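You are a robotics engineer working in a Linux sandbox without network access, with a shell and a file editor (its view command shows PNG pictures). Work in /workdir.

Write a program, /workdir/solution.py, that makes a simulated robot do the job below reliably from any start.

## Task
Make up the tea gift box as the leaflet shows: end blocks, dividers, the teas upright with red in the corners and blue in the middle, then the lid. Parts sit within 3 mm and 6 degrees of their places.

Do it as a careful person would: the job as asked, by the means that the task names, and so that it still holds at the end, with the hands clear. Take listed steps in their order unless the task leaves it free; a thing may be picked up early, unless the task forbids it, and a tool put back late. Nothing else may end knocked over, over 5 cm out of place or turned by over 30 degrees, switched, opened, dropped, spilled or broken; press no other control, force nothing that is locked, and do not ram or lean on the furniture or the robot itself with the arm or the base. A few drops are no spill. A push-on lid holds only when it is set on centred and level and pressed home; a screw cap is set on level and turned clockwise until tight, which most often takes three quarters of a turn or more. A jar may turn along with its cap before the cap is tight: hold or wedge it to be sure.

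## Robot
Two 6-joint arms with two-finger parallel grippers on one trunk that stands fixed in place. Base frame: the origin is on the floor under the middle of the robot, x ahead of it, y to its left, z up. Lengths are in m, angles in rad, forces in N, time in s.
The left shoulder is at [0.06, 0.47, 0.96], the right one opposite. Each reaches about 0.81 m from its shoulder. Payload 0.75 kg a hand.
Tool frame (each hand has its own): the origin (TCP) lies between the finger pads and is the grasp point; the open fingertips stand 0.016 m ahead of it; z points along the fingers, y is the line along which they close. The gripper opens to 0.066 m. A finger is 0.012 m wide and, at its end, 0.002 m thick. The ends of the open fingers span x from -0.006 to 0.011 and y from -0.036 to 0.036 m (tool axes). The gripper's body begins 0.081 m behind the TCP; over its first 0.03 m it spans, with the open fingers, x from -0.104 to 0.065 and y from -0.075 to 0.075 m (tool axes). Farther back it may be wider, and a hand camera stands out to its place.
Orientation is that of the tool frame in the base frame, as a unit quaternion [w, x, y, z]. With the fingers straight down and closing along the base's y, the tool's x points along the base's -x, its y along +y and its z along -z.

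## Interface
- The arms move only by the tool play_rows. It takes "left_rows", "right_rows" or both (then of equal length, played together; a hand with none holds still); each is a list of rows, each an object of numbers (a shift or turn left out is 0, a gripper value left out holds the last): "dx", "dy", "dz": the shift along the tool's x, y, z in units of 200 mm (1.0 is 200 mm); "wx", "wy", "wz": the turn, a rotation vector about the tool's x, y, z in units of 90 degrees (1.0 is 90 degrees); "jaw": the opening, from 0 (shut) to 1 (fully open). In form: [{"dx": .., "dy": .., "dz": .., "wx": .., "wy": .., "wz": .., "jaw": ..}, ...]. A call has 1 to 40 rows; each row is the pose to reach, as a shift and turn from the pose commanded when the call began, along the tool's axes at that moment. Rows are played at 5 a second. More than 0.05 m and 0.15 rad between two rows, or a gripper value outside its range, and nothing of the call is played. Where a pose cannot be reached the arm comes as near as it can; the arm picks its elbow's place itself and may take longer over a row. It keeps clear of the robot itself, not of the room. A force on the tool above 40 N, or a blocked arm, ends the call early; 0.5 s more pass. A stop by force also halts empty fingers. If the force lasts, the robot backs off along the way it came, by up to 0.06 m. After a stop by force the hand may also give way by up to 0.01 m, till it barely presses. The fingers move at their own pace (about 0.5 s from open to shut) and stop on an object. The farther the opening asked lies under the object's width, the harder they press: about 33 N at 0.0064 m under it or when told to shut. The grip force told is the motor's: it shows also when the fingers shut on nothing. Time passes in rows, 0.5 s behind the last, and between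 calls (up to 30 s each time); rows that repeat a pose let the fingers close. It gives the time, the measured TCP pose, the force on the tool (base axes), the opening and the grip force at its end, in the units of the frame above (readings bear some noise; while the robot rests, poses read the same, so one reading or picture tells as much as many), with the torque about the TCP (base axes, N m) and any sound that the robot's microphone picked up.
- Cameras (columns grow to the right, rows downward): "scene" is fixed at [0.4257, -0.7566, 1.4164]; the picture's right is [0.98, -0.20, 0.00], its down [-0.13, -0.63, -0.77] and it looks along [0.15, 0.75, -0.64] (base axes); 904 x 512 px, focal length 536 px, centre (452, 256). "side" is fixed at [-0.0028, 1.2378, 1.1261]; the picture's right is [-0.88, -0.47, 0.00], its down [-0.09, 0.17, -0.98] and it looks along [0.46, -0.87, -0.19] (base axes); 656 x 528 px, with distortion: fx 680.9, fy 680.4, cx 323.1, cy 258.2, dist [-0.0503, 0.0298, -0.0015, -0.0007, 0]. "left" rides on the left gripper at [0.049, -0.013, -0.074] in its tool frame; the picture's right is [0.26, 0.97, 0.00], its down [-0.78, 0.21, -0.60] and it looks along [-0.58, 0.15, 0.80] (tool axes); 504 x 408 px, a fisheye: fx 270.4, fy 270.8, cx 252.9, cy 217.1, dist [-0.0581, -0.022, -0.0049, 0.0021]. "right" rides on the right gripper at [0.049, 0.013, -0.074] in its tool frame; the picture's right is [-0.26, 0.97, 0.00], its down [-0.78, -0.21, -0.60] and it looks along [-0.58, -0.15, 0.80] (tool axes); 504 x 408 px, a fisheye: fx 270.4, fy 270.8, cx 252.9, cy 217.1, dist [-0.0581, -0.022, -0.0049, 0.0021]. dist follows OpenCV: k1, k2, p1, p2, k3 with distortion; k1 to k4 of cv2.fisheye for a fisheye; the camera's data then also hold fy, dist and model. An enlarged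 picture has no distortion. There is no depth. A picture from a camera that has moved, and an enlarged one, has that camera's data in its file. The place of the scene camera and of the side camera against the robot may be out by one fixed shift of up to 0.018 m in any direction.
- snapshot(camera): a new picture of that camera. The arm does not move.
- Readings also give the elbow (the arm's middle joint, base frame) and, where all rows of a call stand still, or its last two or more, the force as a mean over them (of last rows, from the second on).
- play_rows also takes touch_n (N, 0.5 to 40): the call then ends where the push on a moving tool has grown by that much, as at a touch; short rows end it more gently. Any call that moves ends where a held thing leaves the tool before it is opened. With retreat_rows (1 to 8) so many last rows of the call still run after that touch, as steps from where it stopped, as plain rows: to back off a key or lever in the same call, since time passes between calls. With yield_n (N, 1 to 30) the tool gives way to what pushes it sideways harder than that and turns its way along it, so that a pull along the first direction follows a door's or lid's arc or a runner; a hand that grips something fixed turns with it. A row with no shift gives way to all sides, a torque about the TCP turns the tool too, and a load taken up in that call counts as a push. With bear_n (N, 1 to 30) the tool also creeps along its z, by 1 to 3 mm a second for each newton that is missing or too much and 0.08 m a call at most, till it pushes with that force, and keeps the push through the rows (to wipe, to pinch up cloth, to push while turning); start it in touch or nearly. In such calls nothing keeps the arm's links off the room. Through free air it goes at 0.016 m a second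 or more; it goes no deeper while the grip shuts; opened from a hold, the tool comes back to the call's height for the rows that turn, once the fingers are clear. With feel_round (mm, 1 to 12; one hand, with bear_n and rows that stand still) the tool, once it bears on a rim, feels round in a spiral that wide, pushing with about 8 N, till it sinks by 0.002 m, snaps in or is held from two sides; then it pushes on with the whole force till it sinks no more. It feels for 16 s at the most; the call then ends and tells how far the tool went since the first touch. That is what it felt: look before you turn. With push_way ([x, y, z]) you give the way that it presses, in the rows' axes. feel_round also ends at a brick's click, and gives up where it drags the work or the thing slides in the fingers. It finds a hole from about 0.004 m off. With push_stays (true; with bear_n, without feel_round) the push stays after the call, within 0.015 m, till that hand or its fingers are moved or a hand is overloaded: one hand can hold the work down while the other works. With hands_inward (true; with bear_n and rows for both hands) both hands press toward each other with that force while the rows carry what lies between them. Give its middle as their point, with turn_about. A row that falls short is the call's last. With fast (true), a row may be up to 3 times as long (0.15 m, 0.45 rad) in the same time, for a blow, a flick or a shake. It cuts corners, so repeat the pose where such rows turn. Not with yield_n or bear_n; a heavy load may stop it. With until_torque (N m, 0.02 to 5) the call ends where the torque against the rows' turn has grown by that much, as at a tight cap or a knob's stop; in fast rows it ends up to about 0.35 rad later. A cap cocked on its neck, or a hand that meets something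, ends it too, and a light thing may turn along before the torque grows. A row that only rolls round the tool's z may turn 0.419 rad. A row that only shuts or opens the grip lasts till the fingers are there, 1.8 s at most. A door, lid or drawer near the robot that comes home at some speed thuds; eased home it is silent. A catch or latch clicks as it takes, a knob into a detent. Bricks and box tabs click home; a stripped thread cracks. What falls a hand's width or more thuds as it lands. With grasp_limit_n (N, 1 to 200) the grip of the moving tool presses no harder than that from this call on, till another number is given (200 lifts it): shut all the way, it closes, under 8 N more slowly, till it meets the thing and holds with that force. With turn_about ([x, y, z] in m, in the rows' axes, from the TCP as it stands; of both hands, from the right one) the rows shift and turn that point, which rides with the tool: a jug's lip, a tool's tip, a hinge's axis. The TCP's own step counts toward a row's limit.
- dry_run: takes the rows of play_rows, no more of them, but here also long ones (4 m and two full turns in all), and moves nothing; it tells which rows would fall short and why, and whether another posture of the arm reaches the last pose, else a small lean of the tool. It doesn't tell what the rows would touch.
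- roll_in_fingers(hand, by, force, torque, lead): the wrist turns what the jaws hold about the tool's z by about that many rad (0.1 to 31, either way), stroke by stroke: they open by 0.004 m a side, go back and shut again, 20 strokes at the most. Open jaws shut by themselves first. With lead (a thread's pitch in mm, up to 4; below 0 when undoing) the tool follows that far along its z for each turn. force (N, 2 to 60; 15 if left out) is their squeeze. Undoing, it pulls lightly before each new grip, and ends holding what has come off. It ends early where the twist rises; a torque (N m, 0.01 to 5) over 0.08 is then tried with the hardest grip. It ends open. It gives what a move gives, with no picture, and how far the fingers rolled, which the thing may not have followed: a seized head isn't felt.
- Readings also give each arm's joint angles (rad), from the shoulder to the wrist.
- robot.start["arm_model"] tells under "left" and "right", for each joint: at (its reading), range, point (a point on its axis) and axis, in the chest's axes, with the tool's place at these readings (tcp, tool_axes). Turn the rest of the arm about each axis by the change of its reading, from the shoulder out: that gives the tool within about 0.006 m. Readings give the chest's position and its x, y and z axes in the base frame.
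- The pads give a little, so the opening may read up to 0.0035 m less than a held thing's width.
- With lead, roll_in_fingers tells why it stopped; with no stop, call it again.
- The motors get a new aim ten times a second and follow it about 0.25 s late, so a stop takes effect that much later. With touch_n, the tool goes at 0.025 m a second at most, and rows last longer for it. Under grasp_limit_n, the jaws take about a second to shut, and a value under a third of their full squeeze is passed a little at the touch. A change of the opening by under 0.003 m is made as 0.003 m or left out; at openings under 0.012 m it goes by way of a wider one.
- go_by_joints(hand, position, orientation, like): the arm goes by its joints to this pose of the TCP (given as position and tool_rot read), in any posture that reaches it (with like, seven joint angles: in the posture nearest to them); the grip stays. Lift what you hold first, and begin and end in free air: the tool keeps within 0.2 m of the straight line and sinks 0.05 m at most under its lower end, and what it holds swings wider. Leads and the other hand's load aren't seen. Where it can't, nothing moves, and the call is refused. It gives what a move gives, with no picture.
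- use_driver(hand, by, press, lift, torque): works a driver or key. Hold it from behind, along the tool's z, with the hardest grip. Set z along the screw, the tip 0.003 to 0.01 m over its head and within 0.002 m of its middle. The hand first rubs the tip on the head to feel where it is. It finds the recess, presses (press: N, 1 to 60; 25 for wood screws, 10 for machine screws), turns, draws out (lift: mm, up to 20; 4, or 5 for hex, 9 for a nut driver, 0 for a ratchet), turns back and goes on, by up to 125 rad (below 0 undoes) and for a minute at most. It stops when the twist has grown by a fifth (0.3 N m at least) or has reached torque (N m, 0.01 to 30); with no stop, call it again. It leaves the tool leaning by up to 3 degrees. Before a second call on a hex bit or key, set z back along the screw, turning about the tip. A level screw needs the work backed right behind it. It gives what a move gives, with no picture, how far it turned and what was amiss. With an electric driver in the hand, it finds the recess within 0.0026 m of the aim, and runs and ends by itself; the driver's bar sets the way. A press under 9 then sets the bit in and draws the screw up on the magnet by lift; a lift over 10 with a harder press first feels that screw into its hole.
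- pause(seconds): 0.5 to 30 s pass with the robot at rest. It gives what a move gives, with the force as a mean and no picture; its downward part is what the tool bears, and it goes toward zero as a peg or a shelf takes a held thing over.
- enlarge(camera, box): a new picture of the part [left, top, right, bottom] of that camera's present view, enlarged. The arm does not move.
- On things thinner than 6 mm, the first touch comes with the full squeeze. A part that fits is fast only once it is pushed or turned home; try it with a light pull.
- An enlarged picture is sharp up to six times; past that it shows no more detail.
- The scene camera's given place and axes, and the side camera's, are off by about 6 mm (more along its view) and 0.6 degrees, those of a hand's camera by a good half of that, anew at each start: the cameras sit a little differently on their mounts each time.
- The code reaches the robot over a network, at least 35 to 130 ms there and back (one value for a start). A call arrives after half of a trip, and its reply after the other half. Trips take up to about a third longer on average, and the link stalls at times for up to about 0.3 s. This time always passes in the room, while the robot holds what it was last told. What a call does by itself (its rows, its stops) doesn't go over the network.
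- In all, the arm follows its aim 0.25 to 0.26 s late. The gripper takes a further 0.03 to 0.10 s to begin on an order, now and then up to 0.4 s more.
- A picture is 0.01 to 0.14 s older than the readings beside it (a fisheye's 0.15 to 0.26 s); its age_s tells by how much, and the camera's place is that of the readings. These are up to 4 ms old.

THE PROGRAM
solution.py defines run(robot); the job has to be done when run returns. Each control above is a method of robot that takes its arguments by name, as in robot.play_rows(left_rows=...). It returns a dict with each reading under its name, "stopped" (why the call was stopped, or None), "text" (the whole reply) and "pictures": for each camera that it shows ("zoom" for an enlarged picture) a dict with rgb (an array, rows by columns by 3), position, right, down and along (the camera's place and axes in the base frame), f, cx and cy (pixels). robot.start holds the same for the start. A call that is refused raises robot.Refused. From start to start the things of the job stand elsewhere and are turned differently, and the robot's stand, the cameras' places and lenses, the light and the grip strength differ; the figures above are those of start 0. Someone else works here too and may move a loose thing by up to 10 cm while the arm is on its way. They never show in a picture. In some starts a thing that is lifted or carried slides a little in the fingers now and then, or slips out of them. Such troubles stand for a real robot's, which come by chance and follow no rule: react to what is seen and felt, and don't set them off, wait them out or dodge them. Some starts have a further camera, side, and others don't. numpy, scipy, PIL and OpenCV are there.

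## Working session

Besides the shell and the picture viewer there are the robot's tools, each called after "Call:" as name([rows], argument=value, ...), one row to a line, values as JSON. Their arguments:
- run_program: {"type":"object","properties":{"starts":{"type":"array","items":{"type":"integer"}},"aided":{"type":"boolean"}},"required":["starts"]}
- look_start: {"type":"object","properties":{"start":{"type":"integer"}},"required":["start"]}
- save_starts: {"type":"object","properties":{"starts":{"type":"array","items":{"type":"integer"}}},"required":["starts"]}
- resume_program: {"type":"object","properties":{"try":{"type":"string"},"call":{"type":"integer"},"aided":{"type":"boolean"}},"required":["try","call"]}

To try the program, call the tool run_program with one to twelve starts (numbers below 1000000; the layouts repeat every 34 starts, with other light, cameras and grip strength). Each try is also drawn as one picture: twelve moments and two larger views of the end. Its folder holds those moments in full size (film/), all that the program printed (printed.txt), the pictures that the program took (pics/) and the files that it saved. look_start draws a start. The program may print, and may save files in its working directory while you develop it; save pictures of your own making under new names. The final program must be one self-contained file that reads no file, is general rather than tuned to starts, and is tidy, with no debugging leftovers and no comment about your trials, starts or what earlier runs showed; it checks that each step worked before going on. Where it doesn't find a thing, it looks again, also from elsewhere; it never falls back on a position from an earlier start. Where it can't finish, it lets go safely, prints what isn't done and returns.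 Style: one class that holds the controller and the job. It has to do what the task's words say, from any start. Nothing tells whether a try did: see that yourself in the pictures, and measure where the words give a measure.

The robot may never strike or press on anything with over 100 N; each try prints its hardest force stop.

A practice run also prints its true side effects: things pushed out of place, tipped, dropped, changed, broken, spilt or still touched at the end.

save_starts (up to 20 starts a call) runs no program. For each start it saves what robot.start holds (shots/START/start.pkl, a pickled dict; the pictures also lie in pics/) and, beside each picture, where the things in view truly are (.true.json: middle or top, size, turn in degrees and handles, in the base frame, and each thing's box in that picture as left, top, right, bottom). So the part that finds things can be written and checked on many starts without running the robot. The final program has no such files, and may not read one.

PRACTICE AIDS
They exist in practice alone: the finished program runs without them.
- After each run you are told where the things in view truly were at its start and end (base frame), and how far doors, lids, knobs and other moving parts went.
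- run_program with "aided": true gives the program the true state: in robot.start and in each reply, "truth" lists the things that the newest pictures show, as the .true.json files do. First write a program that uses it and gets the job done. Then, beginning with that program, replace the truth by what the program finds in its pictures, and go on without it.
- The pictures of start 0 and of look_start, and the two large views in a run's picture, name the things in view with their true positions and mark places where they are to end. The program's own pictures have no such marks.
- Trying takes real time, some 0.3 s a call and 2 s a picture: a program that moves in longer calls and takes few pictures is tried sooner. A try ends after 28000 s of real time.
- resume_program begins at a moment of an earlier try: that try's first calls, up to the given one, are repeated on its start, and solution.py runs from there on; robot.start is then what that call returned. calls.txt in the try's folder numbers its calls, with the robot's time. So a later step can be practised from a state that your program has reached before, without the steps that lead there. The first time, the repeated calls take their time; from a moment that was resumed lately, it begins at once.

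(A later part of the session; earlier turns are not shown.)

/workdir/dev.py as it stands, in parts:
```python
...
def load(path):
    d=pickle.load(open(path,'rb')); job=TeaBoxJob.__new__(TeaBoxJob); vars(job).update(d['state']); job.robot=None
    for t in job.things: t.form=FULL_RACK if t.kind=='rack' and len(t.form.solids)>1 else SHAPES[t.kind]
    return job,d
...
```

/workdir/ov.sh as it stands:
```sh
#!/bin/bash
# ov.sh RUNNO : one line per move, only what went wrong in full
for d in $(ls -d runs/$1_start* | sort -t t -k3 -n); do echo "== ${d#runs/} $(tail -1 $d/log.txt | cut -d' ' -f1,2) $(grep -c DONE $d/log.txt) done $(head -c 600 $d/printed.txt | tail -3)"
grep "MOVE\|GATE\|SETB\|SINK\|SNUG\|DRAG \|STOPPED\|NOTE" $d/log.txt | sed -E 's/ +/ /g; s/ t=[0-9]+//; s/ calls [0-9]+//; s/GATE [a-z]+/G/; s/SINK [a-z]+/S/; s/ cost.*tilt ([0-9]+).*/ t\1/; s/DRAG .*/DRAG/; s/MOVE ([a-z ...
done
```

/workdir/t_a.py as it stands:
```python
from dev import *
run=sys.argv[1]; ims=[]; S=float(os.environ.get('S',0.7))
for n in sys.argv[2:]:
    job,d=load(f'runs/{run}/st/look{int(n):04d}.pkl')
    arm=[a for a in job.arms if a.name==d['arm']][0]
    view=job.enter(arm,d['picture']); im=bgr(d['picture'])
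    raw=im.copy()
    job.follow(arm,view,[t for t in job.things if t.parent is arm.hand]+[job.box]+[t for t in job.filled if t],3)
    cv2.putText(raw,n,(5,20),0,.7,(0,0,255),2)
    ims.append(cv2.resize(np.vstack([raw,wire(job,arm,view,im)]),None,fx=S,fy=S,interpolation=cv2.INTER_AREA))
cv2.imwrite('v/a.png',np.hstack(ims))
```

```bash
cd /workdir; tail -32 runs/022_start45/log.txt | sed -E 's/ +/ /g' | cut -c1-260; ./ov.sh 022
```

```text
#268 t=395 look l box(0.91,0.9,6) lon(0.65,1.0,4) blo(0.87,0.8,4)** 
#268 t=395 DRAGGED [3.43 0.7 0. 0. 0. 1.85]
#268 t=395 MOVE yellow right place 6 cost 0.3 tilt 14 [ 0.47 -0.3 ]
#269 t=409 move l 18 L0.2 miss [-0.6 -0.92 0.38] F [9.1, 6.5, 0.6] 
#270 t=412 move r 12 L0.2 miss [-0.33 -0.07 1.01] F [-9.8, -4.1, 2.9] 
#271 t=412 look r yel(1.00,1.0,7) red(1.00,1.6,7) yel(1.00,1.0,2) 
#272 t=413 move r 1 L0.7 miss [1.42 0.07 3.29] F [2.9, 0.9, 5.1] 
#273 t=413 look r yel(0.99,1.0,7) red(1.00,1.6,7) 
#274 t=414 move r 1 L0.6 miss [-0.21 0.27 0.87] F [2.5, 0.4, 4.5] 
#275 t=416 jaws r 0 -> 39.6 8.7
#276 t=418 move r 4 L0.35 miss [-2.65 -0.85 -3.75] F [-0.1, 0.1, -8.2] 
#277 t=418 look r yel(1.00,1.0,6) red(1.00,1.6,10) yel(1.00,1.0,3) | in hand [1.22 0.2 0.54 0.11 0.2 0.1 ] seat [-207.96 -253.9 71.36 0.04 -0.27 -54.02]
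#278 t=420 move r 9 L0.2 miss [-1.93 3.69 -1.87] F [-9.2, -14.2, -1.1] 
#279 t=420 look r box!NO(0.42,0.6,7)** yel(0.98,0.7,6) blo(0.86,0.8,8)** cro(0.99,1.0,4)** lon?(1.00,1.0,1) cro(1.00,1.0,1) | in hand [1.11 0.16 0.86 0.07 0.19 0.11] seat [-6.02 3.33 74.27 -0.05 0.81 -0.12]
#280 t=422 move r 1 L0.35 miss [-0.96 0.81 -0.88] F [-6.1, -9.3, 0.7] 
#281 t=422 look r yel(0.99,0.7,6) box!NO(0.41,0.6,8)** blo(0.86,0.8,8)* cro(1.00,1.0,4) lon(0.94,1.0,2) | in hand [1.08 0.14 0.97 0.03 0.19 0.12] seat [ 0.43 0.97 67.25 -0.19 -0.14 0.46]
#282 t=423 move r 1 L0.6 miss [-0.55 1.92 1.51] F [-4.0, -6.1, 2.9] 
#283 t=424 move r 1 L0.35 miss [-0.02 -0.57 -1.38] F [3.4, 5.0, -5.7] 
#284 t=424 move r 1 L0.6 miss [ 0.92 -1.09 -0.18] F [1.7, 1.8, 4.0] 
#285 t=425 move r 1 L0 miss [ 0.71 -0.72 -0.03] F [1.8, 2.4, 4.5] 
#286 t=425 look r yel(0.98,0.7,5) box(0.87,0.9,8) blo(0.84,0.8,8)* cro(1.00,1.0,4) | in hand [1.05 0.14 1.07 0.03 0.21 0.12] seat [ 0.23 -1.6 51.54 -0.06 -0.05 0.13]
#286 t=425 GATE yellow 60 ok calls 7
#287 t=426 move r 1 L0.35 miss [ 1.18 -0.56 -0.08] F [2.2, 3.0, 5.3] 
#288 t=426 look r yel(0.97,0.6,5) box(0.83,0.9,5) blo(0.85,0.8,8) cro(1.00,1.0,4) | in hand [1.06 0.15 1.08 0.05 0.27 0.06] seat [-0.18 -1.51 47.77 -0.05 -0.13 0.15]
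#289 t=427 move r 1 L0.6 miss [ 0.24 -0.67 0.52] F [1.7, 1.9, 4.3] 
#290 t=428 move r 1 L0 miss [ 0.81 0.01 -0.61] F [2.3, 2.7, 4.4] 
#291 t=428 look r yel(0.95,0.5,5) box(0.91,0.9,4) blo(0.83,0.7,8) cro(0.99,1.0,3) | in hand [ 1. 0.13 1.15 0.07 0.14 -0.06] seat [-0.82 -0.87 29.62 -0.23 0.07 -0.1 ]
#291 t=428 GATE yellow 40 ok calls 5
#292 t=430 move r 4 L0 miss [ 0.41 -0.12 -0.36] F [2.6, 3.1, 3.7] 
#293 t=430 look r yel?(0.95,0.4,4)** box(0.88,0.9,4) blo(0.80,0.6,7)** cro(0.96,1.0,2) lon(0.97,1.0,3) | in hand [ 1. 0.13 1.15 0.07 0.14 -0.06] seat [-1.2 -0.39 15.1 -0.18 0.04 -0.11]
#294 t=430 look r yel?(0.95,0.4,4)** box(0.93,0.9,4) blo(0.82,0.6,8) cro(1.00,1.0,2) lon(0.96,1.0,3) | in hand [ 1. 0.13 1.15 0.07 0.14 -0.06] seat [-1.34 -0.58 14.86 -0.32 0.07 -0.03]
#294 t=430 SETBACK the yellow is not seen where it should be
== 022_start40 #155 t=236 2 done 
 DRAG
  #61 M blo r1 t21 | SETBACK the block is not seen where it should be
 blo
  #94 M blo rNone t7 | SETBACK the block is not seen where it should be
 blo
  #147 M red rNone t7 | STOPPED stopped in row 4 (right hand): the held thing left the tool; the commanded pose is now the measured one | SETBACK the right arm was stopped
== 022_start41 #579 t=713 16 done 
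 DRAG blo blo SNUG DRAG lon lon DRAG cro
  #224 M cro l5 t14 | G 40 X | G 40 ok | S 5 ok
 DRAG yel yel
  #333 M yel r9 t14 | SETBACK the yellow has moved
 yel yel blu red
  #456 M red r13 t7 | G 60 ok | G 40 X | G 40 ok | S 21 ok
 red red lid
== 022_start42 #601 t=738 17 done 
 DRAG blo stage-blo blo DRAG
  #122 M lon l3 t21 | G 67 X | G 67 ok | G 54 ok | S 5 ok
 lon DRAG cro cro yel yel yel yel
  #406 M blu r10 t21 | G 60 ok | G 40 X | G 40 X | G 40 ok | S 25 ok
 red red red
  #529 M red r13 t35 | G 60 ok | G 40 X | G 40 X | G 40 ok | S 25 ok
 lid
== 022_start43 #629 t=808 17 done 
 DRAG blo blo SNUG DRAG
  #119 M lon l2 t0 | G 67 X | G 67 ok | G 54 ok | S 5 ok
 lon cro cro
  #249 M yel rNone t7 | SETBACK the yellow has moved
 stage-yel DRAG
  #282 M yel r8 t0 | G 60 ok | G 40 X | G 40 ok | S 5 ok
 yel yel yel blu red
  #468 M red r14 t0 | G 60 ok | G 40 X | G 40 X | G 40 X | G 40 X | G 60 X | G 60 ok | G 40 ok | S 25 ok
 red
  #563 M red r11 t7 | G 60 ok | G 40 X | G 40 ok | S 21 ok
 lid
== 022_start44 #700 t=867 19 done 
 DRAG blo DRAG
  #78 M blo r0 t21 | SETBACK the block is not seen where it should be
 blo SNUG stage-red stage-yel DRAG lon
  #221 M lon l3 t28 | G 67 ok | G 54 X | G 54 ok | S 5 ok
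 DRAG cro cro stage-yel DRAG yel yel yel yel
  #469 M blu r10 t21 | G 60 ok | G 40 X | G 40 ok | S 21 ok
 red red red
  #592 M red r12 t28 | G 60 ok | G 40 X | G 40 X | G 40 X | G 40 X | G 60 ok | G 40 X | G 40 X | G 40 ok | S 25 ok
 lid
== 022_start45 #294 t=430 7 done 
 DRAG blo blo lon
  #129 M lon l3 t0 | G 67 X | G 67 ok | G 54 ok | S 5 ok
  #168 M cro l5 t0 | G 40 ok | S 5 X | G 40 ok | S 5 ok
 cro stage-red DRAG
  #268 M yel r6 t14 | G 60 ok | G 40 ok | SETBACK the yellow is not seen where it should be
== 022_start46 #38 t=73 0 done 
  #29 M blo rNone t20 | SETBACK the block is not seen where it should be
== 022_start47 #708 t=884 17 done 
 DRAG blo
  #66 M blo l0 t28 | SETBACK the block is not seen where it should be
 stage-blo blo SNUG
  #147 M lon l3 t0 | G 67 X | G 67 X | G 67 X | G 67 X | G 67 ok | G 54 ok | S 5 ok
 SNUG lon cro cro stage-yel DRAG stage-yel DRAG yel yel yel yel blu red red red
  #588 M red r13 t28 | G 60 ok | G 40 X | G 40 X | G 40 X | G 40 X | G 60 ok | G 40 X | G 40 X | G 40 X | G 40 X | G 60 ok | G 40 X | G 40 X | G 40 X | G 40 X | SETBACK the red does not go in
```

```bash
cd /workdir; S=0.6 python t_a.py 022_start45 279 291 293
```

```text
(no output)
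```

View /workdir/v/a.png

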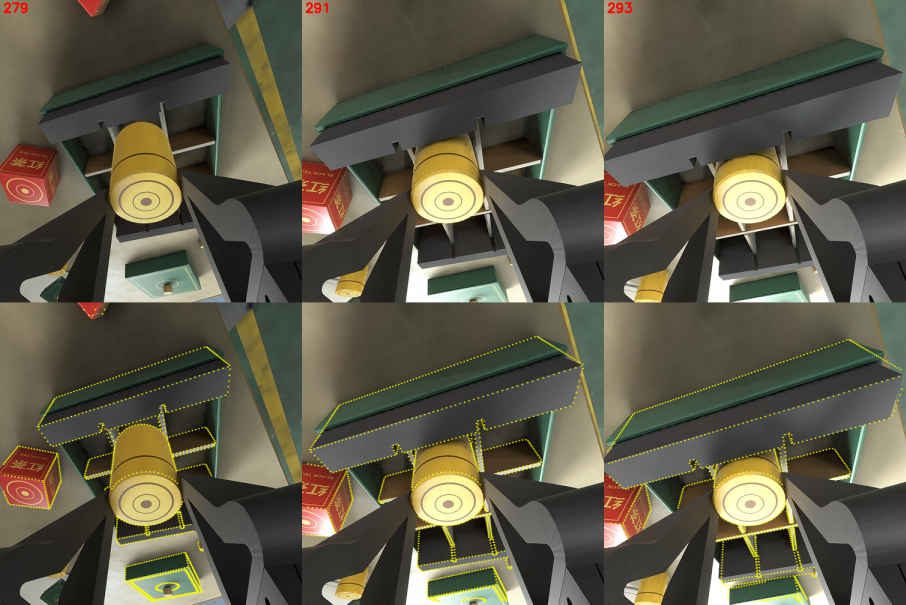

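```bash
cd /workdir; for s in 41 42 43 44 47; do echo == $s; grep TRUE runs/022_start$s/log.txt | tail -2 | head -1 | sed -E 's/ +/ /g; s/\[ /[/g' | cut -c1-700; grep VIEW runs/022_start$s/log.txt | tail -2 | head -1 | sed -E 's/ +/ /g; s/\[ /[/g' | cut -c1-900; done; python - <<'E'
import pickle
d=pickle.load(open('runs/022_start40/log.pkl','rb'))
for e in d['log'][-4:]: print(e['n'],e['name'],e['time'],e['right_opening'],e['right_grip_force'],e['right_position'],e.get('sound'),e['stopped'])
E
```

```text
== 41
#547 t=667 TRUE groove [76.1 -1. 32. ] y0 t0 | groove [-78.1 0.1 32. ] y0 t0 | long d [-0.3 -24. 22. ] y0 t0 | cross [-24.1 -0.7 22. ] y1 t0 | long d [-0.8 23.1 22. ] y0 t0 | cross [23. -0.2 22. ] y0 t0 | little [46.5 45.6 30. ] y-1 t0 | tea tu [-0.5 47.1 30. ] y-23 t0 | little [-45.5 -46.7 30. ] y1 t0 | tea tu [45.9 -2.4 30. ] y-26 t0 | little [0.1 1. 30. ] y0 t0 | tea tu [-49. 0.6 30. ] y43 t0 | little [-48.6 46.6 30. ] y-1 t0 | tea tu [0.5 -48.1 30. ] y24 t0 | little [45.6 -46.5 30. ] y0 t0
#547 t=667 VIEW blo [-0. -0.3 0.9 -0.2 0.1 0. ] | blo [1.4 -0.1 1.6 -0. -0.5 0.1] | lon [-2.6 3.3 0.7 -0.4 0.3 0.5] | lon [0.3 -0. 1.6 0.5 0.5 -0.1] | cro [0.5 0.4 1.5 0.3 0.4 -0.1] | cro [-1.7 -0.1 1.8 -0.2 0.3 -0. ] | yel [1. 1.2 1.5 0.4 0.9 -0. ] | yel [0.2 -0.8 1.8 0.4 1.4 0. ] | yel [-0.4 -0.3 1.8 0.5 0.3 -0. ] | yel [-0.6 1.5 1.5 0.8 0.1 -0. ] | blu [-1.4 -0.1 2.1 0.1 0.4 0.2] | red [0.5 -0.1 0.9 -0.5 0.2 -0.4] | red [-0.1 -1.4 1.3 0.2 0. 0.1] | red [1.6 -0.4 1.1 -0.9 0.2 -0.8] | red [-0.5 -0.5 0.7 0.6 -0.2 0.9]
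== 42
#573 t=699 TRUE groove [77.9 -1.2 32. ] y0 t0 | groove [-75.9 1.4 32. ] y0 t0 | long d [1.8 23.5 22. ] y-1 t0 | cross [-22.2 -0.1 22. ] y-2 t0 | long d [1.2 -23.1 22. ] y-1 t0 | cross [25.3 -0.5 22. ] y-1 t1 | little [-43.9 46.3 30. ] y0 t0 | tea tu [-0.7 -45.5 30. ] y41 t0 | little [48.9 47.3 30. ] y-1 t0 | tea tu [-45.4 -0.3 30. ] y-40 t0 | little [1.8 1.3 30. ] y-1 t0 | tea tu [48.6 -1.2 30. ] y-17 t0 | little [48. -46.8 30. ] y0 t0 | tea tu [2.2 48.8 30. ] y-23 t0 | little [-47.9 -47.1 30. ] y-1 t0
#573 t=699 VIEW blo [0.8 0.5 0.9 0. 0. 0.2] | blo [-0.2 0.7 1.2 -0. -0. 0. ] | lon [0.9 0.3 0.5 0.2 -0. -0.4] | lon [0.9 0.4 0.4 0.1 0.1 -0.5] | cro [0.1 -1.1 1.6 0.3 -0.4 -0.2] | cro [0.2 -1.2 0.9 -0.3 -0.7 -0.2] | yel [-1.5 0.1 0.5 0.1 -0.1 0. ] | yel [-1.5 -0.6 0.7 0. 0.1 0. ] | yel [-1. -2.2 0.8 0.1 -0. 0. ] | yel [0.9 1.8 0.6 0.1 0.1 0. ] | blu [-2. -1.3 1.2 -0. 0.6 -0.4] | red [-1.2 -0.4 0.8 0.9 -0.3 0.2] | red [-0.9 -0.9 0.3 0.2 -0.3 0.2] | red [-0.7 -0.1 -0.4 0.3 0.1 0.3] | red [-0.7 0.1 0.9 -0. -0.4 0.2]
== 43
#598 t=762 TRUE groove [77.3 0.3 32. ] y0 t0 | groove [-77.2 0.7 32. ] y0 t0 | long d [-1. 23.2 22. ] y0 t0 | cross [23.1 -0. 22. ] y0 t1 | long d [-1. -23. 22.] y0 t0 | cross [-24.1 0.1 22. ] y0 t0 | little [-47.4 -48.1 30. ] y-2 t0 | tea tu [0.2 48.2 30. ] y17 t0 | little [46.4 48.1 30. ] y0 t0 | tea tu [46.3 1. 30. ] y-23 t0 | little [0.1 1. 30. ] y-1 t0 | tea tu [-46.2 0. 30. ] y-35 t0 | little [47.1 -46.3 30. ] y-3 t0 | tea tu [-0.1 -47.2 30. ] y-27 t0 | little [-46.1 47.2 30. ] y0 t0
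#598 t=762 VIEW blo [1.8 -0. 0.4 -0.5 -2. -0.7] | blo [0.7 0.4 0.8 0. 0.1 -0. ] | lon [1. 0.5 0.6 0.4 -0. -0.1] | lon [-1. -0.4 1. 0.3 0. -0. ] | cro [0.3 -0.9 1.4 0.5 -0.6 -0.3] | cro [1. -2.4 1.1 -2.3 -0.4 -0.6] | yel [-1.6 0.2 1.1 -0.1 -0.3 0. ] | yel [0.7 -0.2 1.4 -0.4 -0.5 0. ] | yel [-0.7 0.9 0.9 0.3 -0.1 0. ] | yel [-1.1 -0.3 1.1 0.2 -0.1 0. ] | blu [-0.1 0.4 1.3 -0.4 -0.4 -1.1] | red [-0.5 1.7 -0. 0.4 -0.4 0.5] | red [0.2 0.2 0. -0.4 0.1 -2.8] | red [0.7 0. 1.1 -0.1 -0.2 -0.3] | red [-0.8 -1. 0.3 0.1 -0.3 -2. ]
== 44
#673 t=826 TRUE groove [77.5 -0.2 32. ] y0 t0 | groove [-77.3 -0.8 32. ] y0 t0 | long d [-1.5 -23.7 22. ] y0 t0 | cross [22.4 0.3 22. ] y-1 t1 | long d [-1.4 23.1 22. ] y0 t0 | cross [-24.3 -0.7 22. ] y0 t1 | little [-48.8 46.5 30. ] y0 t0 | tea tu [47.7 1.1 30. ] y-38 t0 | little [48.9 47.2 30. ] y0 t0 | tea tu [-1. -47.1 30. ] y-7 t0 | little [-1.2 0.8 30. ] y0 t0 | tea tu [-1.1 47.7 30. ] y-1 t0 | little [46.6 -45.9 30. ] y0 t0 | tea tu [-48.2 1.8 30. ] y15 t0 | little [-47.9 -47. 30. ] y0 t0
#673 t=826 VIEW blo [-0.4 -0.1 0.9 -0.3 0. -0. ] | blo [0.5 0.1 1.9 0.4 0.9 -0.3] | lon [1.3 -0.4 0.7 0. -0. -0.1] | lon [1.2 -0.5 0.9 0.1 -0. -0.1] | cro [0.5 -1.4 1.1 -0.3 -0.4 0.1] | cro [-0. -1.9 2.3 0.3 -1.1 -0.7] | yel [-0.6 -0.9 0.8 -0.2 -0.1 -0. ] | yel [-0.8 2. 0.6 0.1 -0. -0. ] | yel [-2.3 0.7 0.6 0.1 -0.1 0. ] | yel [-2. -0.2 0.4 -0.2 0.6 0. ] | blu [-1.8 1.4 0.4 -0.1 0.4 0.1] | red [-1.2 -0.7 0.6 -0.1 -0.4 0.1] | red [0.4 1.4 -0.2 -0.1 0.5 -0.1] | red [-2.2 0.5 1.3 0.5 0.5 0.2] | red [-1.6 0.5 0.8 0.5 0.2 0.2]
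== 47
#562 t=762 TRUE groove [77.1 -0.6 32. ] y-0 t0 | groove [-77.1 -0.8 32. ] y0 t0 | long d [-0.4 -24. 22. ] y-0 t0 | cross [-24.8 -0.3 22. ] y0 t0 | long d [-1. 22.6 22. ] y-0 t0 | cross [22.6 -0.4 22. ] y0 t0 | little [-47.5 -47.3 30. ] y-0 t0 | tea tu [-1.3 47.4 30. ] y19 t0 | tea tu [45.2 -2.2 30. ] y5 t0 | little [-2.1 0.7 30. ] y-0 t0 | tea tu [-47.4 -1.3 30. ] y-37 t0 | tea tu [0.6 -48.1 30. ] y38 t0 | little [46.6 -46.8 30. ] y0 t0
#562 t=762 VIEW blo [1.7 -1. 1.3 0.1 0. 0. ] | blo [-1.7 1. 1.3 -0.1 -0.2 0. ] | lon [1.4 -0.3 0.7 0.5 -1. -0.4] | lon [0.6 -1.1 1.1 0.1 -0.1 -0.3] | cro [-0.5 -0.3 1.4 0.3 -0.7 0.1] | cro [-0.7 -0.4 1.8 0.5 -0.9 -0.3] | yel [-0.5 2.8 1. -0.3 -0.2 0. ] | yel [-1.2 1.4 1.3 0.1 -0.3 -0. ] | yel [-0.4 0.1 0.9 0.3 0.6 -0. ] | yel [-1.6 -1.7 0.9 0.1 -0.1 0. ] | blu [0.8 1.6 0.9 0.2 0.1 0.2] | red [-0.9 0.5 1. -0.1 -0.2 0.3] | red [0.5 0.5 0.6 0.1 -0.2 -0. ]
152 go_by_joints 231.0 0.0621 0.0 [0.3618, -0.0249, 0.7961] None None
153 play_rows 233.0 0.0399 10.0 [0.3614, -0.0254, 0.7926] None None
154 play_rows 235.0 0.0231 0.1 [0.3605, -0.0269, 0.8743] None stopped in row 4 (right hand): the held thing left the tool; the commanded pose is now the measured one
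155 go_by_joints 235.8 0.0063 0.0 [0.3602, -0.0268, 0.8743] None None
```

```bash
cd /workdir; python - <<'E'
import re,glob,collections
for f in sorted(glob.glob('runs/022_*/log.txt')):
    L=open(f).read().split('\n'); out=[]
    for i,l in enumerate(L):
        if ' VIEW ' in l:
            look=L[i-1]
            bad=re.findall(r'(\w+(?:\?|!NO)\([^)]*\))',look)
            n=len(re.findall(r'\w{3}\(',look))
            k=l.count('|')+1
            out.append(f'{k}:{n}'+(' '+' '.join(bad) if bad else ''))
    print(f[5:16],' | '.join(out))
E
```

```text
022_start40 1:2 | 2:3
022_start41 1:2 | 2:3 | 2:3 | 3:4 | 4:5 | 5:6 | 6:7 | 7:8 box?(0.80,0.9,6) | 8:9 | 9:10 | 10:11 | 11:12 | 12:13 | 13:13 lon?(0.66,1.0,1) | 14:14 box?(0.79,0.7,1) | 15:16 | 16:1
022_start42 1:2 | 2:3 | 3:4 | 4:5 | 5:6 | 6:7 | 7:8 | 8:9 | 9:10 | 10:11 | 11:12 | 12:13 | 13:14 | 14:15 cro?(0.84,1.0,1) | 15:16 cro?(0.80,1.0,1) | 16:1
022_start43 1:2 | 2:3 | 2:3 | 3:4 | 4:5 | 5:6 | 6:7 | 7:8 | 8:9 box?(0.76,0.9,5) | 9:10 | 10:11 | 11:12 box?(0.74,0.9,4) | 12:13 box?(0.72,0.8,3) | 13:14 box?(0.66,0.8,2) | 14:15 box?(0.69,0.6,1) | 15:16 box?(0.74,0.4,1) | 16:1
022_start44 1:2 | 2:3 | 3:4 | 4:5 | 5:6 | 6:7 | 7:8 | 8:9 | 9:10 | 10:11 | 11:12 cro?(1.00,1.0,1) | 12:13 cro?(0.89,1.0,1) | 13:14 cro?(0.94,1.0,1) cro?(0.78,1.0,1) | 14:13 lon?(0.94,1.0,1) lon?(0.77,1.0,1) | 15:16 cro?(0.80,1.0,1) | 16:1
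022_start45 1:2 | 2:3 | 3:4 | 4:5 | 5:6 | 6:7
022_start46 
022_start47 1:2 | 2:3 | 2:3 | 3:4 | 3:4 | 4:5 | 5:6 | 6:7 | 7:8 | 8:9 | 9:10 | 10:11 | 11:12 lon?(0.85,1.0,1) | 12:13 | 13:12 box?(0.76,0.8,4) cro?(0.95,1.0,1) | 14:15 lon?(0.62,1.0,1)
```

```bash
cd /workdir; grep -h "jaws . 0 ->" runs/022_*/log.txt | awk '{print int($7*2)/2}' | sort -n | uniq -c | awk '{printf "%s:%s ", $2,$1}'; echo; python - <<'E'
import pickle,glob,collections
c=collections.Counter()
for f in glob.glob('runs/02*/log.pkl')+glob.glob('runs/019*/log.pkl'):
    for e in pickle.load(open(f,'rb'))['log']:
        if e.get('sound'): c[str(e['sound'])]+=1
        if e.get('stopped'): c[str(e['stopped'])[:90]]+=1
print(c)
E
```

```text
1.5:16 2:12 2.5:17 14.5:5 15:12 18.5:4 22.5:4 39.5:43 40:11 
Counter({'stopped in row 3 (left hand): the force on the tool changed by as much as was asked; the c': 5, 'stopped in row 4 (right hand): the force on the tool changed by as much as was asked; the ': 3, 'stopped in row 4 (right hand): the held thing left the tool; the commanded pose is now the': 1, 'stopped in row 3 (right hand): the force on the tool changed by as much as was asked; the ': 1, 'stopped in row 5 (right hand): the force on the tool changed by as much as was asked; the ': 1})
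```

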